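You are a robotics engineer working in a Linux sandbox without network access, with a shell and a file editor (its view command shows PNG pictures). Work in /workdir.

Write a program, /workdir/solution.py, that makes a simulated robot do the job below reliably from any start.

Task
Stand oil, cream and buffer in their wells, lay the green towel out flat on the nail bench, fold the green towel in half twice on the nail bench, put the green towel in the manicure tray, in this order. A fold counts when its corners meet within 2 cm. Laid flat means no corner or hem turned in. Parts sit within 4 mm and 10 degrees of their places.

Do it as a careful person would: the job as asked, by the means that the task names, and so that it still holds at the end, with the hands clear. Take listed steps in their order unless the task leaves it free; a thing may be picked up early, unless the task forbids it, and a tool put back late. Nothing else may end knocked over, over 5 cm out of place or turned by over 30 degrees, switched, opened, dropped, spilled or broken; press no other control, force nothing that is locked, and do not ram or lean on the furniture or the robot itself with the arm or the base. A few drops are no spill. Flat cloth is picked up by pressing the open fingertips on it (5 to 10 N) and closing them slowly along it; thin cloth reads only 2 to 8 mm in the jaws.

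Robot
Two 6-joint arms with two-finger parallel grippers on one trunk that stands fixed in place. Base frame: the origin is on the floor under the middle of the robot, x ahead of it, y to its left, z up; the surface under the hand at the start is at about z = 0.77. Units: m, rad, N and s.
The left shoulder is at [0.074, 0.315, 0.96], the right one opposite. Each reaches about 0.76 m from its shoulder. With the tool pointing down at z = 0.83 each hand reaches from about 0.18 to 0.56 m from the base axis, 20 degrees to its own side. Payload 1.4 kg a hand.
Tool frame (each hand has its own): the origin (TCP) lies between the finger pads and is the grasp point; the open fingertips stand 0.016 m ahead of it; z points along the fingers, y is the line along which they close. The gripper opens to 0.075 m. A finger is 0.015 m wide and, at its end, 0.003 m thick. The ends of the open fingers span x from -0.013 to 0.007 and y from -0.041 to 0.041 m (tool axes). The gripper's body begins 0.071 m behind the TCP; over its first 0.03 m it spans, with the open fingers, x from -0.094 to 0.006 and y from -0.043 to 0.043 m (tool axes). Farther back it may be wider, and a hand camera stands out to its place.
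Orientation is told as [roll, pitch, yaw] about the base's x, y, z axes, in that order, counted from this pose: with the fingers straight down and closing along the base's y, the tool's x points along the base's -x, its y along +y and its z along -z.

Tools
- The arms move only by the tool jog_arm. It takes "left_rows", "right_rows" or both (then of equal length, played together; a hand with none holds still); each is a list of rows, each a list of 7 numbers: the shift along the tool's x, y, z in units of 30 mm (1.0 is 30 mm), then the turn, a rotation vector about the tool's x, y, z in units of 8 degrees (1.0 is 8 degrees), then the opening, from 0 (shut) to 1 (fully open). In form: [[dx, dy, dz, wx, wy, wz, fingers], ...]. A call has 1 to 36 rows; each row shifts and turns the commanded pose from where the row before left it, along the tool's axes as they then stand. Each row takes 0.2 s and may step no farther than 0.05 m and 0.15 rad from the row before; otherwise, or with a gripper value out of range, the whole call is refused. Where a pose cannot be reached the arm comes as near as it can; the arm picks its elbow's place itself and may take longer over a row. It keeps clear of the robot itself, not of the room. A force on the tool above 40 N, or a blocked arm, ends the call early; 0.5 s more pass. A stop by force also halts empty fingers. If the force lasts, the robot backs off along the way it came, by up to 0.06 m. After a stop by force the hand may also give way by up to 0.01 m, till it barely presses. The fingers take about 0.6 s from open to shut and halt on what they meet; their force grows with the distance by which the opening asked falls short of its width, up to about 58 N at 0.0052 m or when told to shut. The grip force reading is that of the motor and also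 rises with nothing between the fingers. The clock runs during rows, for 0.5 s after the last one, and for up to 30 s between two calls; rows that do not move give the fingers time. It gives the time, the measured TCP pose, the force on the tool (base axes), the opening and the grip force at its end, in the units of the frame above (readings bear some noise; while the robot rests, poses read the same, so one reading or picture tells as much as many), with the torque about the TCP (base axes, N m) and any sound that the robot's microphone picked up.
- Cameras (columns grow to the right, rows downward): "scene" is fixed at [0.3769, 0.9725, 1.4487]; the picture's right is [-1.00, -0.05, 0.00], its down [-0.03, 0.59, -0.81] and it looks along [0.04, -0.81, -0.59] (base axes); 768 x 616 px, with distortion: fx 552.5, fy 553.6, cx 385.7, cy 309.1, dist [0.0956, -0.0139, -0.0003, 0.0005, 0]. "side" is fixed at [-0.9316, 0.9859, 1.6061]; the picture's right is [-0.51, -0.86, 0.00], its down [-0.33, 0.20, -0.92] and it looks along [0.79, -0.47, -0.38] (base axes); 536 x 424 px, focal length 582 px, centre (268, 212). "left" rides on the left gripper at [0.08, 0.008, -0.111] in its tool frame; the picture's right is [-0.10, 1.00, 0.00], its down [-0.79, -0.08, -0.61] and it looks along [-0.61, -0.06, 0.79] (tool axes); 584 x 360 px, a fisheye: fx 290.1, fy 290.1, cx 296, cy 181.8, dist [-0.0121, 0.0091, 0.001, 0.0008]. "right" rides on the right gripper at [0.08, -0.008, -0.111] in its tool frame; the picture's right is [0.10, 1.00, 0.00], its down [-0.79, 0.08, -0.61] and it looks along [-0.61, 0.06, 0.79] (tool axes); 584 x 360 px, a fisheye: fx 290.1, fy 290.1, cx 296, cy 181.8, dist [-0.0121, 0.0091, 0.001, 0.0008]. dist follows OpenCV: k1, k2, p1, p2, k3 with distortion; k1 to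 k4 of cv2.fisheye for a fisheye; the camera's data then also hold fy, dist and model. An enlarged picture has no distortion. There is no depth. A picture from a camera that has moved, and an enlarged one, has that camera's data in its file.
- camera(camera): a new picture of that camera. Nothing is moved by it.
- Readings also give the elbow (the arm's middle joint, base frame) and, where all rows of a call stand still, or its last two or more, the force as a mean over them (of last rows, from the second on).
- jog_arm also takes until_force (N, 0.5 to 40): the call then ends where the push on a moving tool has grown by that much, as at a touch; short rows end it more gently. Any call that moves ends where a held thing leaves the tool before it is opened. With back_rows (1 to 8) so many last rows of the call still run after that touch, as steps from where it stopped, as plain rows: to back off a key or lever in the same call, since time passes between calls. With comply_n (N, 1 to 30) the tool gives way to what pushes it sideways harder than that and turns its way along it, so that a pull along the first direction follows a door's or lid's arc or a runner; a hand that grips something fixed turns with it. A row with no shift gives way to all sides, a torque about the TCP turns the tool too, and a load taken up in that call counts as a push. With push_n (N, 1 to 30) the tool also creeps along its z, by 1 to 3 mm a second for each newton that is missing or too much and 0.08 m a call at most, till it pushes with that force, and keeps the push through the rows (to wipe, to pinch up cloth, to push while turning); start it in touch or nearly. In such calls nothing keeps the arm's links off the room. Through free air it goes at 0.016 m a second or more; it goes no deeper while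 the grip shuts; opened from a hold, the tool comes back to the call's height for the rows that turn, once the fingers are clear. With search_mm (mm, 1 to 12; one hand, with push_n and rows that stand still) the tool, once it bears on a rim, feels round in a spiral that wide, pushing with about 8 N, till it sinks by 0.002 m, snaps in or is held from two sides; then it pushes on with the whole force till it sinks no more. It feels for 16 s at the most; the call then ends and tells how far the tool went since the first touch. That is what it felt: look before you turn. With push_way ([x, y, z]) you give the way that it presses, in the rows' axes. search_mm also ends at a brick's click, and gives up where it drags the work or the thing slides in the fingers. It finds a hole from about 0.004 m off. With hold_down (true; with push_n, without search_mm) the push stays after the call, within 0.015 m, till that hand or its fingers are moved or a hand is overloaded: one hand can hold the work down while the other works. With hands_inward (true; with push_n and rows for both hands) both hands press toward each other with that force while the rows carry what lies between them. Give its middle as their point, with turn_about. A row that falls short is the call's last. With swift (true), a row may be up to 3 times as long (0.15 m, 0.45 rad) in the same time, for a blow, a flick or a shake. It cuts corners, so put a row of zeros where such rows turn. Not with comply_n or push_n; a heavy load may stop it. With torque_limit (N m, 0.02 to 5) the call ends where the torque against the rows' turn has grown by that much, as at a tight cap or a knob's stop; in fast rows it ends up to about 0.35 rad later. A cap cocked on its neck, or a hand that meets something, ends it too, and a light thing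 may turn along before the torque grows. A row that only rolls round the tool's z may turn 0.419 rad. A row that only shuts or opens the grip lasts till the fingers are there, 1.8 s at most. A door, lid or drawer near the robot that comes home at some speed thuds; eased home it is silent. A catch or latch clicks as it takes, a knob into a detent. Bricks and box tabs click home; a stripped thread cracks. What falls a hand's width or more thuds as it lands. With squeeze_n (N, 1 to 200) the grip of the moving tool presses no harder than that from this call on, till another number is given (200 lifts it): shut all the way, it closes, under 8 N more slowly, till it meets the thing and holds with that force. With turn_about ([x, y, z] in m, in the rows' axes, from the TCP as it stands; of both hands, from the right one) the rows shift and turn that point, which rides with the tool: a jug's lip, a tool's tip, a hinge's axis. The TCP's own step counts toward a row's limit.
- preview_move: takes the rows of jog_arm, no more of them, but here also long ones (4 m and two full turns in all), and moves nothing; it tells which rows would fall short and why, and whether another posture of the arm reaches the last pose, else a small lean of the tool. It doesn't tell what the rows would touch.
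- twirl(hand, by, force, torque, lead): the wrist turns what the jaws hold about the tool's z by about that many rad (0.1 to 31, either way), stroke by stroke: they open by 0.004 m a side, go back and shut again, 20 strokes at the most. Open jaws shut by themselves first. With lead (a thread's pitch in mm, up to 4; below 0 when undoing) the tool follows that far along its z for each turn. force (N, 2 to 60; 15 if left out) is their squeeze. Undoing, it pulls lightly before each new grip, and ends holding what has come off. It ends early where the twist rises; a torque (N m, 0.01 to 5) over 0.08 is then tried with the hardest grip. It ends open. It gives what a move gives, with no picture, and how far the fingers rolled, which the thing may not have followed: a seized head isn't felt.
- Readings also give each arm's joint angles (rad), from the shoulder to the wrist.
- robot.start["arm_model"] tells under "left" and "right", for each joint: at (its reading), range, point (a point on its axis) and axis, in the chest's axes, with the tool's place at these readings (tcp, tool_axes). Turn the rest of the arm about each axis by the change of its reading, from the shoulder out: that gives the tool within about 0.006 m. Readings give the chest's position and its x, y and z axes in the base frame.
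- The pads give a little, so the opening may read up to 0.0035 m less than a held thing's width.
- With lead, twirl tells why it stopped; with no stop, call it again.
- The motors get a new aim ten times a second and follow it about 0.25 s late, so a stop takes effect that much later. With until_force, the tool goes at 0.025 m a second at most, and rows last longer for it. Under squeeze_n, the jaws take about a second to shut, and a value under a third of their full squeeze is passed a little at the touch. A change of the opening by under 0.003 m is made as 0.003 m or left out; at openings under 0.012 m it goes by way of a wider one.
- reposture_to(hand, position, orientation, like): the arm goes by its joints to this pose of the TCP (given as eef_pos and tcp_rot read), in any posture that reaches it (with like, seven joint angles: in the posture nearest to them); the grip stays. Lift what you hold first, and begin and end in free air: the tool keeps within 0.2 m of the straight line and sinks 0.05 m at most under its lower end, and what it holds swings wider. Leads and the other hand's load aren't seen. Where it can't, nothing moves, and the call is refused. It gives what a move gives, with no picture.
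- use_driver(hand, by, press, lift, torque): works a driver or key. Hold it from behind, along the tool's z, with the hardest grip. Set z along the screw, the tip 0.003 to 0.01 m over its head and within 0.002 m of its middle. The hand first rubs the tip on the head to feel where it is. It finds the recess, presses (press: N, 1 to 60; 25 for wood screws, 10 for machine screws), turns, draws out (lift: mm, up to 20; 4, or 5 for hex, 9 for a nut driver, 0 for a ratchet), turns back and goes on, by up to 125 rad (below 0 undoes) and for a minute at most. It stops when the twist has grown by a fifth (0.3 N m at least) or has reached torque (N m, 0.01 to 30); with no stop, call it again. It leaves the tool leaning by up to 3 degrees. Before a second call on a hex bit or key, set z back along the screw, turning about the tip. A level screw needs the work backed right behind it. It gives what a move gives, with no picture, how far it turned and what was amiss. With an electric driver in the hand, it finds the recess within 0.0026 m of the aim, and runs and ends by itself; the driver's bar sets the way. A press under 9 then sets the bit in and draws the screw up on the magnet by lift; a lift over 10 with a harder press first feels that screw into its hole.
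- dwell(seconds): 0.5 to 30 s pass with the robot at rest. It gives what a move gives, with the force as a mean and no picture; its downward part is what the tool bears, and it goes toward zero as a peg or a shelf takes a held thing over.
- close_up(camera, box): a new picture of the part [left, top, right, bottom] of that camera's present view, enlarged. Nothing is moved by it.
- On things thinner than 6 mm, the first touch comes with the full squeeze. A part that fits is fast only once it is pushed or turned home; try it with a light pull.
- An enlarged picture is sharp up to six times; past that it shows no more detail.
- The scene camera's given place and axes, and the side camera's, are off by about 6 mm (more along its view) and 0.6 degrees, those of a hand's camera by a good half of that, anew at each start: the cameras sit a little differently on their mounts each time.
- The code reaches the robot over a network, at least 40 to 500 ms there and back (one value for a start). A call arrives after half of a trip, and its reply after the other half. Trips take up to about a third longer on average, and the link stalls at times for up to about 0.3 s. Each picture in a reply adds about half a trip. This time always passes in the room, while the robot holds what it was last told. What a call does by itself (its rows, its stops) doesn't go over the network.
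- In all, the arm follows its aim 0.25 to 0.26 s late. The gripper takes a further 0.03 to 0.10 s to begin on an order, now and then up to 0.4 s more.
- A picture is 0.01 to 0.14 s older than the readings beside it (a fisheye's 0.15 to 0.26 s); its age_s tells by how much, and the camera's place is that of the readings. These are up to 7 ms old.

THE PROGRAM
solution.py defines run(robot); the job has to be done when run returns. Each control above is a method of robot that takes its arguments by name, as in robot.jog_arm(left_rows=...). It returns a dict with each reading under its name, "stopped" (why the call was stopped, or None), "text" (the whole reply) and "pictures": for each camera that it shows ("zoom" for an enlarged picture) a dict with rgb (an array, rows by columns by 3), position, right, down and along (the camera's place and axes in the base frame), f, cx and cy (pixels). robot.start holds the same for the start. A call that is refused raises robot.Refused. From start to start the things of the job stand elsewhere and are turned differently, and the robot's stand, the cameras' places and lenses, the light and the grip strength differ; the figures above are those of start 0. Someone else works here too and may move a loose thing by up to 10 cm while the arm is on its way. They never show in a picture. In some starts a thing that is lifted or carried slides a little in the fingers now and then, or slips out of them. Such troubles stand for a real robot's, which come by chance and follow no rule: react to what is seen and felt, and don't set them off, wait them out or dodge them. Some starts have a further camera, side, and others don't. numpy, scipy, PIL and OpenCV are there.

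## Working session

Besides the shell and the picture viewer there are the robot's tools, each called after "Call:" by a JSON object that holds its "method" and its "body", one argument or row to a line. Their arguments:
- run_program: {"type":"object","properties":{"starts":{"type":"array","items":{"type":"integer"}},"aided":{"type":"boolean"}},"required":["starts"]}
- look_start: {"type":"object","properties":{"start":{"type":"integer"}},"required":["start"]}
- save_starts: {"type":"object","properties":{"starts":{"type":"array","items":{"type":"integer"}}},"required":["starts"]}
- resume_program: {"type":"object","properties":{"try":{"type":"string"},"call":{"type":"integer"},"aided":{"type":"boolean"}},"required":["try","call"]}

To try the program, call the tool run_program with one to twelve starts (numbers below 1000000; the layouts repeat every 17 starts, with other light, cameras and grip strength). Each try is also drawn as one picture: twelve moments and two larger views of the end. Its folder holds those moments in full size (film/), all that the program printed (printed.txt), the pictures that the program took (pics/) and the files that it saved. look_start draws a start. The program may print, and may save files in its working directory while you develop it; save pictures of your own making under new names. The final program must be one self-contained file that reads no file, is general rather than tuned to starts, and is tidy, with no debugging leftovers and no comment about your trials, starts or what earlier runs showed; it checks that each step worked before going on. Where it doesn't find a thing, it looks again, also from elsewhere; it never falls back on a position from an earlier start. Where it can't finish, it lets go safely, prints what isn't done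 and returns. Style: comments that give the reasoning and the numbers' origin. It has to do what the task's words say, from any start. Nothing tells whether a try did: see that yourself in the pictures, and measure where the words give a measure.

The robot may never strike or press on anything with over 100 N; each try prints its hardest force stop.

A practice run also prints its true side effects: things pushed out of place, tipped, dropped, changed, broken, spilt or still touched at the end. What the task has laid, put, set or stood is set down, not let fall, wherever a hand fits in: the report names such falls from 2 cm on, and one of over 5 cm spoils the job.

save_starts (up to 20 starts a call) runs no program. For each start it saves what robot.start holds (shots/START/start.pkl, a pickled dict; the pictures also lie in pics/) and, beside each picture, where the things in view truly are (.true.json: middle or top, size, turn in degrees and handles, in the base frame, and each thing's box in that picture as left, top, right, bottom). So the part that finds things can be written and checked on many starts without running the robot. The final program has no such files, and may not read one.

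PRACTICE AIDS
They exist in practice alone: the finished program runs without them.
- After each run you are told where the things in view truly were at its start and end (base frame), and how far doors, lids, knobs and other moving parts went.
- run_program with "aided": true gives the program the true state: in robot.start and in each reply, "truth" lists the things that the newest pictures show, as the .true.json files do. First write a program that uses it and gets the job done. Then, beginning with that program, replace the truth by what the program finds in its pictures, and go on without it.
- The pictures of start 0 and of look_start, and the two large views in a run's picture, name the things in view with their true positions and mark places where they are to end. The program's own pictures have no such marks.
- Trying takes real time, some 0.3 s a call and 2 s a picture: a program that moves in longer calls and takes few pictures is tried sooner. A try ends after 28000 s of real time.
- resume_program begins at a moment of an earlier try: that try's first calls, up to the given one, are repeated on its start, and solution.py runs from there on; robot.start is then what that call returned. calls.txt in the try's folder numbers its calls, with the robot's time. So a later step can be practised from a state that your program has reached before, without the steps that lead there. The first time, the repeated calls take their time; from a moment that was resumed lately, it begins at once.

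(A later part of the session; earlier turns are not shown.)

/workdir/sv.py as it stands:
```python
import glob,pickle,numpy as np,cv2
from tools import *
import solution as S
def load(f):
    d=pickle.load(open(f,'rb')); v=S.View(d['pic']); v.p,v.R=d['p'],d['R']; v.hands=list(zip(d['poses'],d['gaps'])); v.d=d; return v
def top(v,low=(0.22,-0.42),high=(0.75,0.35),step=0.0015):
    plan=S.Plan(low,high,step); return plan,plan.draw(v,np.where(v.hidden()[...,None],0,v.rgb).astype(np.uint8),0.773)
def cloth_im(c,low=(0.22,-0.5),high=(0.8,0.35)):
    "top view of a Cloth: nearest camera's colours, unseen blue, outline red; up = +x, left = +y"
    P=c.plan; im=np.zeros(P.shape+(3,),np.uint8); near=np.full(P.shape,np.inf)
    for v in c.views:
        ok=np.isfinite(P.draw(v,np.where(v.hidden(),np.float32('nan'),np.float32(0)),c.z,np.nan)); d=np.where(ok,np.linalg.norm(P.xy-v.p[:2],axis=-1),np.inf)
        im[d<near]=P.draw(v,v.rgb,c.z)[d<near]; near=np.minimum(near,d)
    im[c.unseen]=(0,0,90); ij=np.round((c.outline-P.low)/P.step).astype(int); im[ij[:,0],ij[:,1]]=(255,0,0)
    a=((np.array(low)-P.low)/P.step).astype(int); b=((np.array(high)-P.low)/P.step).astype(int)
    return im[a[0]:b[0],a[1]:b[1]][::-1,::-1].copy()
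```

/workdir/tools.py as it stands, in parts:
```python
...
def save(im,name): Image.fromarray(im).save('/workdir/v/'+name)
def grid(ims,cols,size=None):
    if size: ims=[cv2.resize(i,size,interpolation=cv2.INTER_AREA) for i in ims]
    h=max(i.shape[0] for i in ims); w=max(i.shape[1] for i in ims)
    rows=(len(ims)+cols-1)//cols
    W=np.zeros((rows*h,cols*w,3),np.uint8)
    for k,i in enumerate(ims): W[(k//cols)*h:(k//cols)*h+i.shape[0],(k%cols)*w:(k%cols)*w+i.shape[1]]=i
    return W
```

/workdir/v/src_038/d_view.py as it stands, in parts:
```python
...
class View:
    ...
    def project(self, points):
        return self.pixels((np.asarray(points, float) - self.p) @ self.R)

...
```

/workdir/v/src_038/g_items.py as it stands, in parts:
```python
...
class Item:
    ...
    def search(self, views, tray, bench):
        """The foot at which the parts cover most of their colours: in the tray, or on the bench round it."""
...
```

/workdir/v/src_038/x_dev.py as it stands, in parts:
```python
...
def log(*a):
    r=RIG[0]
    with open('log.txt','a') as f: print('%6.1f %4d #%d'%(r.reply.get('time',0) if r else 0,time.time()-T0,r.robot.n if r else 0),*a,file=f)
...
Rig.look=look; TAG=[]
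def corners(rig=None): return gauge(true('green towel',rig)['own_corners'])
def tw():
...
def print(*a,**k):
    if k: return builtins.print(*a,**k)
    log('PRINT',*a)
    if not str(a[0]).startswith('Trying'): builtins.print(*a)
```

```bash
cd /workdir && for s in 52 61 64 57 51; do echo "== $s"; awk '/checkpoint flat/{p=1} /checkpoint packet/{p=0} p' runs/038_start$s/log.txt | grep -v -E "free|inspect" | sed -E 's/np.float64//g; s/array//g; s/^ *[0-9.]+ +[0-9]+ #[0-9]+//' | cut -c1-220; done
```

```text
== 52
 checkpoint flat0
  true 2.2 277.0
  centre left [-3.6 -0. ] inset 35.2 width 279.0
  true -1.4 273.1
  centre right [-2.2 -0. ] inset 34.3 width 273.8
  press left [ 3.8 -2.4  3.2] [ 8.3 -5.8  8.3] lean 1 yaw -77 open 48
  press right [ 1.8 -1.4 -2. ] [-0.9 -1.2  9.4] lean 1 yaw -257 open 48
  shut left [ 1.7 -1.8  2.8] 4.1 
  shut right [ 4.7 -1.4 -2.2] 4.3 
  took [('left', (4.1)), ('right', (4.3))] [[591, -318, 8], [595, 99, 3], [369, 108, 3], [368, -308, 3]] open 0.87 top 0.820
  hangs [(4.1), (4.1)] [([530.4,  26.9, 937.5]), ([ 528.4, -310.3,  936.3])] [23, 3] [[536, -349, 59], [544, 63, 49], [518, 73, 44], [529, -334, 50]] open 0.15 top 0.956
  down [([344.4,  32.8, 780.5]), ([ 343.1, -308.5,  781.6])] [[449, -349, 16], [471, 67, 4], [461, 76, 3], [446, -340, 6]] open 0.49 top 0.801
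 folded once [423.1 146.9] fill 0.91 pairs 03:[4, -10, 9] 12:[10, -10, 0] [[451, -348, 15], [483, 62, 3], [473, 72, 3], [447, -338, 6]] open 0.51 top 0.791
  start [489.1  74.2] [-424.1  -12.9   -3.6 -414.4] [-10.4  -4.8 -15.4 -15. ] lean 14
  press right [ 2.4 -0.7  0.5] [ 7.6  5.8 11.2] lean 15 yaw -3 open 70
  shut right [  4.  -18.1   3.3] 8.6 
  took [('right', (8.1))] [[454, -328, 15], [483, 37, 41], [474, 32, 32], [450, -320, 6]] open 0.47 top 0.830
  mid 8.1 held [43.7 60.8] [[454, -328, 15], [457, -153, 86], [447, -158, 77], [450, -320, 6]] open 0.30 top 0.876
  goal [ 461.5 -333.7] [  4.9 179.7 174.1  12.6] [ -8.  -16.2 -25.9 -12.5]
  down 7.7 [-0.1  0.1 17.1] [[452, -334, 15], [453, -287, 40], [444, -279, 26], [448, -325, 6]] open 0.25 top 0.826
  open [[450, -336, 15], [452, -317, 57], [450, -302, 48], [447, -327, 6]] open 0.26 top 0.827 
 folded twice [215.9 150.3] fill 0.92 pairs 01:[-5, 2, -12] 02:[0, -14, -11] 03:[4, -8, 8] 12:[5, -16, 1] 13:[9, -10, 20] 23:[4, 6, 19] [[451, -336, 12], [456, -338, 24], [451, -322, 23], [447, -328, 4]] open 0.26 top 0.
== 61
 checkpoint flat0
  true 3.8 268.0
  centre left [-4.1  0.1] inset 32.6 width 279.0
  true 2.3 275.0
  centre right [ 1.5 -0. ] inset 35.5 width 275.8
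  press left [ 1.9 -1.9  4.7] [ 5.3 -1.2  8.1] lean 23 yaw -78 open 48
  press right [-0.2 -0.2  2.1] [8.4 2.7 7.5] lean 1 yaw -258 open 48
  shut left [11.9 -5.5  4.6] 3.9 
  shut right [10.1  1.   2.3] 4.2 
  took [('left', (3.9)), ('right', (4.2))] [[697, -289, 3], [698, 127, 3], [492, 137, 3], [487, -278, 5]] open 0.83 top 0.828
  hangs [(3.9), (4.2)] [([614.9,  28.9, 919.6]), ([ 618.9, -310.4,  928. ])] [34, 18] [[629, -352, 43], [626, 63, 28], [616, 75, 46], [619, -338, 37]] open 0.14 top 0.943
  down [([442.6,  28.7, 782.4]), ([ 435.2, -307.4,  782.4])] [[561, -348, 6], [560, 69, 3], [533, 79, 5], [552, -336, 3]] open 0.50 top 0.798
 folded once [426.5 147. ] fill 0.90 pairs 03:[9, -13, 3] 12:[26, -12, -4] [[561, -349, 6], [571, 64, 3], [544, 76, 7], [552, -336, 3]] open 0.52 top 0.790
  start [568.3  73.9] [-422.6   -9.5    1.5 -410. ] [  7.3   2.5 -24.   -2.2] lean 29
  press right [ 0.5 -2.   7.2] [ 4.3  5.5 10.2] lean 30 yaw -2 open 70
  shut right [ 10.4 -14.3   9.3] 7.8 
  took [('right', (7.5))] [[566, -330, 6], [576, 46, 50], [552, 36, 42], [557, -318, 3]] open 0.47 top 0.836
  mid 7.5 held [43.7 63.5] [[566, -330, 6], [556, -149, 83], [531, -157, 77], [557, -318, 3]] open 0.31 top 0.870
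  goal [ 561.8 -336.8] [  7.3 187.8 178.7  18.9] [  3.9 -11.5 -37.1  -5.6]
  down 7.5 [ 1.2  0.3 18. ] [[566, -335, 8], [564, -290, 38], [538, -291, 28], [557, -323, 3]] open 0.26 top 0.826
  open [[562, -334, 9], [562, -322, 52], [533, -311, 47], [553, -322, 3]] open 0.27 top 0.822 
 folded twice [215.5 147.2] fill 0.94 pairs 01:[-1, 4, -14] 02:[27, -10, -14] 03:[9, -12, 5] 12:[28, -14, 0] 13:[10, -16, 19] 23:[-18, -2, 19] [[561, -338, 8], [562, -342, 22], [534, -328, 22], [552, -326, 3]] open 0.27 
== 64
 checkpoint flat0
  true -3.0 269.0
  centre left [3.7 0. ] inset 36.3 width 268.5
  true 0.3 270.0
  centre right [-0.8  0. ] inset 36.2 width 265.5
  press left [ 2.5  0.5 -1.7] [ 4.8 -1.1  8.6] lean 1 yaw -77 open 48
  press right [ 0.9 -0.9  0.4] [3.8 3.3 6. ] lean 0 yaw -258 open 48
  shut left [ 3.1  0.2 -2.3] 4.1 
  shut right [ 0.5 -2.   0. ] 4.2 
  took [('left', (4.1)), ('right', (4.2))] [[638, -187, 3], [636, 230, 3], [415, 237, 3], [417, -179, 7]] open 0.87 top 0.809
  hangs [(3.8), (4.2)] [([574.2,  26.2, 914.6]), ([ 575.2, -310.1,  933.5])] [28, 10] [[553, -351, 66], [624, 44, 60], [567, 65, 24], [540, -334, 52]] open 0.14 top 0.952
  down [([392.5,  34.3, 782.8]), ([ 391.3, -307.7,  780.6])] [[494, -359, 7], [513, 55, 9], [521, 64, 3], [503, -348, 3]] open 0.47 top 0.823
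 folded once [427. 150.] fill 0.86 pairs 03:[-7, -11, 4] 12:[-7, -9, 6] [[500, -356, 7], [509, 59, 9], [516, 68, 3], [507, -345, 3]] open 0.51 top 0.792
  start [514.8  63.8] [-420.    -5.1    4.3 -408.7] [ 6.5 -5.1  1.5 12.9] lean 20
  press right [ 0.9 -0.6  3.4] [ 5.5  7.1 10.8] lean 20 yaw -3 open 70
  shut right [  4.  -19.1   4.7] 8.5 
  took [('right', (8.3))] [[503, -346, 8], [507, 32, 43], [511, 36, 22], [511, -336, 3]] open 0.46 top 0.829
  mid 8.3 held [44.2 61.4] [[503, -346, 8], [489, -159, 92], [493, -155, 70], [511, -336, 3]] open 0.31 top 0.878
  goal [ 503.6 -350.3] [  4.3 190.3 194.5  14.6] [ -1.1 -24.3 -20.5   6.4]
  down 8.1 [ 2.   0.4 18.1] [[501, -351, 8], [496, -304, 43], [498, -283, 33], [510, -341, 3]] open 0.26 top 0.829
  open [[499, -354, 8], [493, -336, 57], [503, -334, 53], [507, -345, 3]] open 0.27 top 0.828 
 folded twice [213.9 145.3] fill 0.96 pairs 01:[2, 5, -11] 02:[-9, -3, -12] 03:[-8, -9, 5] 12:[-11, -8, -1] 13:[-10, -14, 16] 23:[1, -6, 17] [[500, -354, 8], [498, -359, 19], [509, -351, 20], [508, -345, 3]] open 0.27 to
== 57
 checkpoint flat0
  true -2.0 272.1
  centre left [-5.2 -0. ] inset 33.8 width 279.0
  true -5.4 269.1
  centre right [-1.1 -0. ] inset 34.2 width 265.5
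  press left [ 0.3 -0.7 -3.1] [ 1.5 -1.5  7.1] lean 0 yaw -77 open 48
  press right [ 2.  -1.7 -0.9] [-0.1  0.9  7.3] lean 1 yaw -257 open 48
  shut left [ 0.6 -0.4 -3.8] 4.1 
  shut right [ 4.5 -1.6 -1.4] 0.0 
  took [('left', (4.1)), ('right', (0.0))] [[595, 134, 3], [616, -278, 7], [352, -275, 3], [367, 134, 3]] open 0.93 top 0.808
 PRINT Trying again, as the towel does not come up in the fingers
 flat? [408.7 266.1 406.1 212. ] [25.2  7.5 13.3 38.6] area 0.972
 PRINT Trying again, as the towel no longer lies flat
 flat? [411.2 261.6 403.3 215.7] [26.7  9.7 13.9 33. ] area 0.967
 near hem 409.6 area 0.97
  hem left true off 4.6 pinch [ 29.  -31.2] moved [-3. -2.]
  hem right true off 4.4 pinch [28.9 30.7] moved [3.8 1.5]
  press left [-0.1  0.8 -3.1] [2.5 0.6 8.7] lean 0 yaw -94 open 48
  press right [-1.8 -1.  -1.6] [-0.6  1.  11.5] lean 0 yaw 86 open 48
  shut left [ 1.1  0.9 -3.3] 4.0 
  shut right [ 3.6 -2.  -2.1] 4.1 
  took [('left', (3.8)), ('right', (4.0))] [[595, 135, 3], [606, -280, 6], [375, -275, 16], [396, 137, 11]] open 0.86 top 0.815
  hangs in 343.9 [44, 44] [[646, 125, 17], [650, -284, 18], [635, -284, 223], [642, 120, 222]] open 0.13 top 1.025
  down [([388.4,  90.7, 781.9]), ([ 386.2, -254.7,  781.2])] [[613, 125, 3], [607, -291, 6], [370, -287, 7], [382, 124, 5]] open 0.89 top 0.803
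 flat? [388.8 269.  410.6 268.4] [14.1 14.  15.8 13.3] area 0.963
 checkpoint flat1
  true -4.0 274.2
  centre left [-2.8  0. ] inset 32.5 width 274.5
  true -5.4 272.3
  centre right [-1.  0.] inset 34.3 width 268.5
  press left [ 3.7 -2.  -2.7] [ 2.4 -2.2  6.2] lean 1 yaw -78 open 48
  press right [ 0.7  0.1 -1.5] [-0.4  0.1  9.4] lean 0 yaw -258 open 48
 stopped: stopped in row 7 (left hand): the held thing left the tool; the commanded pose is now the measured one
  shut left [ 4.1 -2.  -1.4] 5.8 
  shut right [ 3.6 -1.   1. ] 4.9 
  took [('left', (5.6)), ('right', (4.7))] [[578, 129, 3], [594, -288, 6], [360, -284, 3], [355, 126, 4]] open 0.83 top 0.809
  hangs [(5.2), (4.7)] [([526.6,  24.6, 935.7]), ([ 526.9, -309.8,  934.9])] [23, 3] [[512, 64, 74], [512, -343, 49], [501, -342, 50], [493, 66, 45]] open 0.16 top 0.955
  down [([339.3,  33. , 781.7]), ([ 336.6, -309.5,  781. ])] [[451, 72, 8], [452, -345, 12], [443, -346, 3], [459, 70, 3]] open 0.49 top 0.800
 folded once [418.5 155.5] fill 0.88 pairs 03:[-8, 1, 5] 12:[9, 1, 9] [[451, 71, 8], [452, -345, 12], [443, -346, 3], [459, 70, 3]] open 0.50 top 0.787
  start [459.4  74.9] [  -4.3 -420.3 -421.3   -5.3] [ -8.8  -2.9 -11.9  -0.8] lean 14
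  press right [ 0.5 -0.2  2.6] [1.1 1.  8.2] lean 15 yaw -0 open 70
  shut right [  4.7 -22.1   3.2] 8.3 
  took [('right', (7.9))] [[456, 27, 40], [455, -334, 11], [445, -336, 3], [460, 23, 36]] open 0.46 top 0.827
  mid 7.9 held [42.1 62.8] [[440, -161, 85], [455, -334, 12], [445, -336, 3], [445, -165, 81]] open 0.32 top 0.871
  goal [ 463.4 -338.9] [177.3   4.3   2.3 173.3] [-25.4  -8.4 -18.4 -20.4]
  down 7.4 [ 0.9 -1.1 15.2] [[451, -301, 32], [450, -345, 13], [441, -346, 3], [455, -296, 25]] open 0.27 top 0.811
  open [[448, -327, 59], [448, -347, 14], [438, -348, 3], [453, -310, 54]] open 0.27 top 0.829 
 folded twice [212.8 158.7] fill 0.94 pairs 01:[6, -3, 17] 02:[15, -2, 22] 03:[-6, -20, -5] 12:[9, 1, 5] 13:[-12, -17, -22] 23:[-21, -18, -27] [[454, -351, 25], [448, -348, 8], [439, -349, 3], [460, -331, 30]] open 0.27 
== 51
 checkpoint flat0
  true 2.2 261.0
  centre left [-4.6  0. ] inset 32.5 width 267.0
  true 3.5 271.0
  centre right [-7.8  0.1] inset 39.8 width 261.1
  press left [1.7 0.9 0.1] [1.8 0.2 7.1] lean 0 yaw -78 open 48
  press right [ 2.2  0.7 -2.3] [0.7 0.2 8.3] lean 0 yaw -258 open 48
  shut left [ 2.1  1.  -0.2] 4.0 
  shut right [ 2.9 -1.  -3.1] 4.3 
  took [('left', (4.0)), ('right', (4.3))] [[370, 247, 9], [367, -168, 3], [596, -178, 3], [598, 236, 3]] open 0.89 top 0.809
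  hangs [(4.0), (4.3)] [([526. ,  29.6, 931.8]), ([ 528.7, -311.2,  937.1])] [21, 4] [[512, 67, 43], [515, -342, 55], [520, -353, 56], [521, 44, 53]] open 0.14 top 0.959
  down [([342.6,  32.3, 783.3]), ([ 340.6, -307.8,  782.3])] [[455, 75, 3], [444, -340, 3], [460, -347, 3], [456, 62, 11]] open 0.48 top 0.802
 folded once [426.6 154.8] fill 0.85 pairs 03:[-1, 13, -8] 12:[-16, 6, 0] [[455, 75, 3], [444, -340, 3], [460, -347, 3], [456, 62, 11]] open 0.50 top 0.792
  start [460.8  73.3] [   1.3 -413.7 -419.8  -11.8] [ -5.9 -12.8   3.2  -5. ] lean 14
  press right [-1.5  0.5  1.2] [2.6 2.6 9.2] lean 14 yaw -1 open 70
  shut right [  1.9 -12.1   4.9] 8.3 
  took [('right', (6.1))] [[456, 59, 39], [450, -318, 3], [464, -324, 3], [464, 38, 74]] open 0.47 top 0.844
  mid 6.1 held [44.2 62. ] [[440, -136, 80], [450, -318, 3], [464, -324, 3], [445, -154, 116]] open 0.33 top 0.886
  goal [ 461.8 -327.4] [191.    8.9   3.8 173. ] [-24.6 -11.9   2.1 -19.7]
  down 6.1 [ 0.6 -2.1 16.5] [[451, -269, 35], [449, -320, 3], [464, -325, 4], [455, -307, 48]] open 0.27 top 0.822
  open [[457, -295, 59], [448, -322, 3], [463, -328, 3], [450, -308, 54]] open 0.27 top 0.829 
 folded twice [206. 141.] fill 0.97 pairs 01:[11, 7, 27] 02:[-4, 12, 25] 03:[4, 11, 11] 12:[-15, 5, -2] 13:[-7, 4, -16] 23:[8, -1, -14] [[460, -316, 30], [449, -322, 3], [464, -328, 5], [456, -326, 19]] open 0.27 top 0.8
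```

```bash
cd /workdir && cat > zv.py <<'E'
"zv.py which RUN_starts... : crops of the corner zooms, plain"
import sys
from sv import *
ims=[]; W=330
for r in sys.argv[2:]:
    fs=sorted(glob.glob(f'runs/{r}/s*_zoom.pkl'))
    for k in map(int,sys.argv[1].split(',')):
        if k>=len(fs): continue
        v=load(fs[k]); t=v.d['towel']; C=np.array(t['own_corners'])@v.d['gauge'][0].T+v.d['gauge'][1]
        uv=v.project(C); ok=[i for i in range(4) if 0<uv[i,0]<v.rgb.shape[1] and 0<uv[i,1]<v.rgb.shape[0]]
        c=uv[ok].mean(0); r_=int(0.05/np.linalg.norm(C[ok].mean(0)-v.p)*v.f[0])
        im=cv2.resize(cv2.getRectSubPix(v.rgb,(2*r_,2*r_),tuple(map(float,c))),(W,W),interpolation=cv2.INTER_CUBIC)
        for i in ok:
            q=(uv[i]-c+r_)*W/2/r_; cv2.circle(im,(int(q[0]),int(q[1])),2,(255,0,0),-1); cv2.putText(im,'%d'%(1000*C[i,2]-770),(int(q[0])+4,int(q[1])+4),0,0.35,(255,0,0),1)
        cv2.putText(im,r+' '+v.d['cam']+' %d'%r_,(4,14),0,0.45,(255,255,0),1); ims.append(im)
save(grid(ims,int(sys.argv[1].count(',')+1)*(2 if sys.argv[1].count(',')<2 else 1)),'a.png')
E
python3 zv.py 0,1,2,3 038_start52 038_start61 038_start64 038_start57 038_start51
```

```text
(no output)
```

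View /workdir/v/a.png

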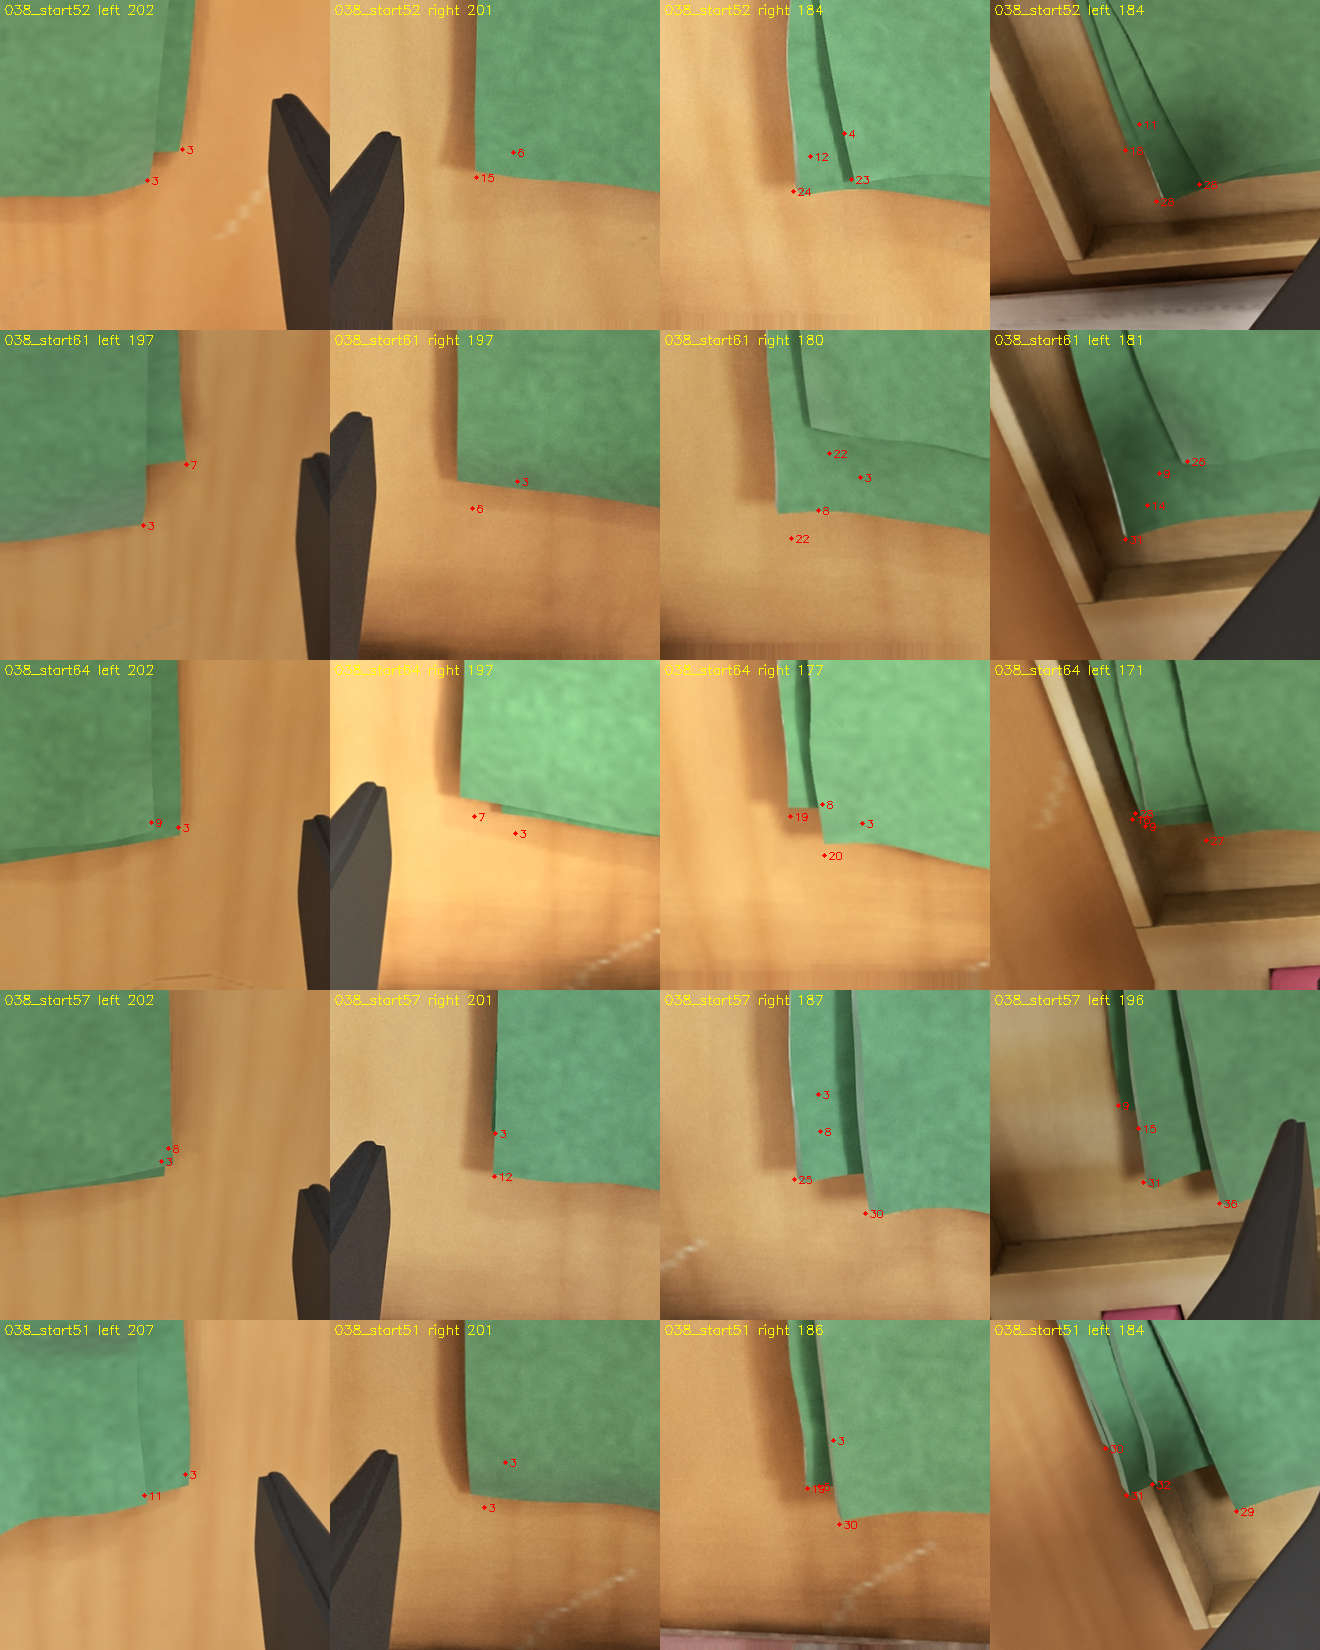

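```bash
cd /workdir && cat > t_e.py <<'E'
import re,glob,numpy as np
def C(l): return np.array(eval(re.search(r'(\[\[-?\d+, -?\d+, -?\d+\].*?\]\]) open',l).group(1)),float)
def nums(l): return [float(x) for x in re.findall(r'-?\d+\.?\d*',l)]
rows=[]
for f in sorted(glob.glob('runs/03[5-9]_*/log.txt')+glob.glob('runs/04*/log.txt')):
    L=[re.sub(r'^ *[\d.]+ +\d+ #\d+','',l).replace('np.float64','') for l in open(f)]
    for k,l in enumerate(L):
        if 'folded once' in l and 'pairs' in l and not any('folded once' in x for x in L[max(k-3,0):k]):
            back=lambda pat,n=0:[x for x in L[:k] if re.search(pat,x)][-1-n]
            try:
                flat=C(back('inspect')); took=C(back(' took')); hang=C(back(' hangs')); fin=C(l)
            except Exception as e: continue
            for side,n in (('left',1),('right',0)):
                idx=np.argsort(flat[:,1]*(1 if side=='left' else -1))[2:]; B,T=idx[np.argsort(flat[idx,0])]
                tr=nums(back('  true ',n))[0]; pr=nums(back('press '+side)); sh=nums(back('shut '+side))
                c0=(flat[B,0]+flat[T,0])/2; hand=c0+sh[0]-tr
                a=took[B,0]+took[T,0]-2*hand
                print(f[5:16],side[0],'dpress %5.1f dshut %5.1f z %4.1f F %4.1f gap %.1f | drawB %3.0f drawT %3.0f asym %5.1f s_took %3.0f | hang %4.0f splay %3.0f s %3.0f | e %3.0f s %3.0f'%(pr[0]-tr,sh[0]-tr,pr[2],pr[5],sh[3],took[B,0]-flat[B,0],flat[T,0]-took[T,0],a,(took[T,1]-took[B,1])-(flat[T,1]-flat[B,1]),hang[B,2]-hang[T,2],hang[T,0]-hang[B,0],hang[T,1]-hang[B,1],fin[T,0]-fin[B,0],fin[T,1]-fin[B,1]))
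                rows.append((pr[0]-tr,sh[0]-tr,a,hang[B,2]-hang[T,2],fin[T,0]-fin[B,0]))
R=np.array(rows); print(np.round(np.corrcoef(R.T),2), R.mean(0).round(1), R.std(0).round(1))
E
python3 t_e.py
```

```text
037_start17 l dpress   3.8 dshut   6.6 z -1.4 F  8.1 gap 3.6 | drawB  27 drawT  15 asym  -1.2 s_took  -9 | hang   -8 splay  31 s  -2 | e   9 s  -8
037_start17 r dpress  -3.2 dshut   0.6 z -5.7 F  7.6 gap 3.8 | drawB  20 drawT  19 asym  -0.2 s_took  -2 | hang    1 splay   7 s  -6 | e  16 s  -5
037_start20 l dpress   1.5 dshut   6.8 z  6.4 F  5.5 gap 3.9 | drawB  42 drawT  16 asym  12.4 s_took -16 | hang  -11 splay  11 s -17 | e   4 s -16
037_start20 r dpress   2.1 dshut  11.6 z -1.5 F  6.3 gap 3.9 | drawB  37 drawT  13 asym   0.8 s_took  -4 | hang  -14 splay  14 s -17 | e -12 s -19
037_start31 l dpress   3.5 dshut   3.2 z  6.9 F  8.7 gap 4.4 | drawB  24 drawT  25 asym  -7.4 s_took -12 | hang  -13 splay  30 s -12 | e  -6 s -10
037_start31 r dpress   3.8 dshut   6.4 z -6.2 F  7.6 gap 4.2 | drawB  27 drawT  18 asym  -3.8 s_took   7 | hang   -2 splay   7 s -21 | e  12 s  -9
037_start32 l dpress   3.5 dshut   3.9 z  0.9 F  5.2 gap 4.0 | drawB  25 drawT  24 asym  -6.8 s_took -14 | hang   -7 splay  43 s -12 | e   4 s -16
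037_start32 r dpress   2.5 dshut   6.9 z -1.0 F 12.0 gap 4.0 | drawB  29 drawT  13 asym   2.2 s_took  -1 | hang  -14 splay  59 s -10 | e   2 s -18
038_start51 l dpress  -0.5 dshut  -0.1 z  0.1 F  7.1 gap 4.0 | drawB  15 drawT  18 asym  -2.8 s_took -12 | hang  -10 splay   9 s -23 | e   1 s -13
038_start51 r dpress  -1.3 dshut  -0.6 z -2.3 F  8.3 gap 4.3 | drawB  22 drawT  20 asym   3.2 s_took  -1 | hang   -1 splay   5 s -11 | e  16 s  -7
038_start52 l dpress   1.6 dshut  -0.5 z  3.2 F  8.3 gap 4.1 | drawB  31 drawT  20 asym  12.0 s_took -11 | hang   -5 splay  26 s -10 | e  10 s -10
038_start52 r dpress   3.2 dshut   6.1 z -2.0 F  9.4 gap 4.3 | drawB  29 drawT  21 asym  -4.2 s_took  -2 | hang   -9 splay   7 s -15 | e   4 s -10
038_start57 l dpress   7.7 dshut   8.1 z -2.7 F  6.2 gap 5.8 | drawB  18 drawT  33 asym -31.2 s_took  -4 | hang  -29 splay  19 s  -2 | e  -8 s   1
038_start57 r dpress   6.1 dshut   9.0 z -1.5 F  9.4 gap 4.9 | drawB  25 drawT  13 asym  -6.0 s_took  11 | hang    1 splay  11 s  -1 | e   9 s   1
038_start61 l dpress  -1.9 dshut   8.1 z  4.7 F  8.1 gap 3.9 | drawB  54 drawT   8 asym  29.8 s_took -14 | hang   18 splay  10 s -12 | e  27 s -12
038_start61 r dpress  -2.5 dshut   7.8 z  2.1 F  7.5 gap 4.2 | drawB  54 drawT  11 asym  27.4 s_took  -8 | hang   -6 splay  10 s -14 | e   9 s -13
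038_start64 l dpress   5.5 dshut   6.1 z -1.7 F  8.6 gap 4.1 | drawB  19 drawT  29 asym -22.2 s_took -12 | hang  -36 splay  57 s -21 | e  -7 s  -9
038_start64 r dpress   0.6 dshut   0.2 z  0.4 F  6.0 gap 4.2 | drawB  23 drawT  26 asym  -3.4 s_took  -3 | hang  -14 splay  13 s -17 | e  -7 s -11
[[ 1.    0.41 -0.75 -0.58 -0.53]
 [ 0.41  1.    0.01 -0.1  -0.16]
 [-0.75  0.01  1.    0.73  0.63]
 [-0.58 -0.1   0.73  1.    0.86]
 [-0.53 -0.16  0.63  0.86  1.  ]] [ 2.   5.  -0.1 -8.8  4.6] [ 2.9  3.6 14.2 11.3  9.8]
```

```bash
cd /workdir && wc -l src/*.py
```

```text
    77 src/a_head.py
   225 src/b_arm.py
   186 src/c_rig.py
   115 src/d_view.py
   170 src/e_tray.py
   116 src/f_cal.py
    37 src/g_bench.py
   327 src/g_items.py
   164 src/h_cloth.py
   275 src/i_pinch.py
   222 src/j_spread.py
   242 src/k_fold.py
    44 src/m_main.py
    20 src/x_arm.py
   131 src/x_dev.py
    39 src/x_exp.py
    76 src/x_f1.py
    65 src/x_f2.py
    80 src/x_f3.py
    73 src/x_f4.py
    39 src/x_f5.py
    19 src/x_fr.py
    52 src/x_lib.py
     0 src/x_none.py
    12 src/x_p1.py
    38 src/x_pv.py
     5 src/x_run.py
    77 src/x_vis.py
  2926 total
```

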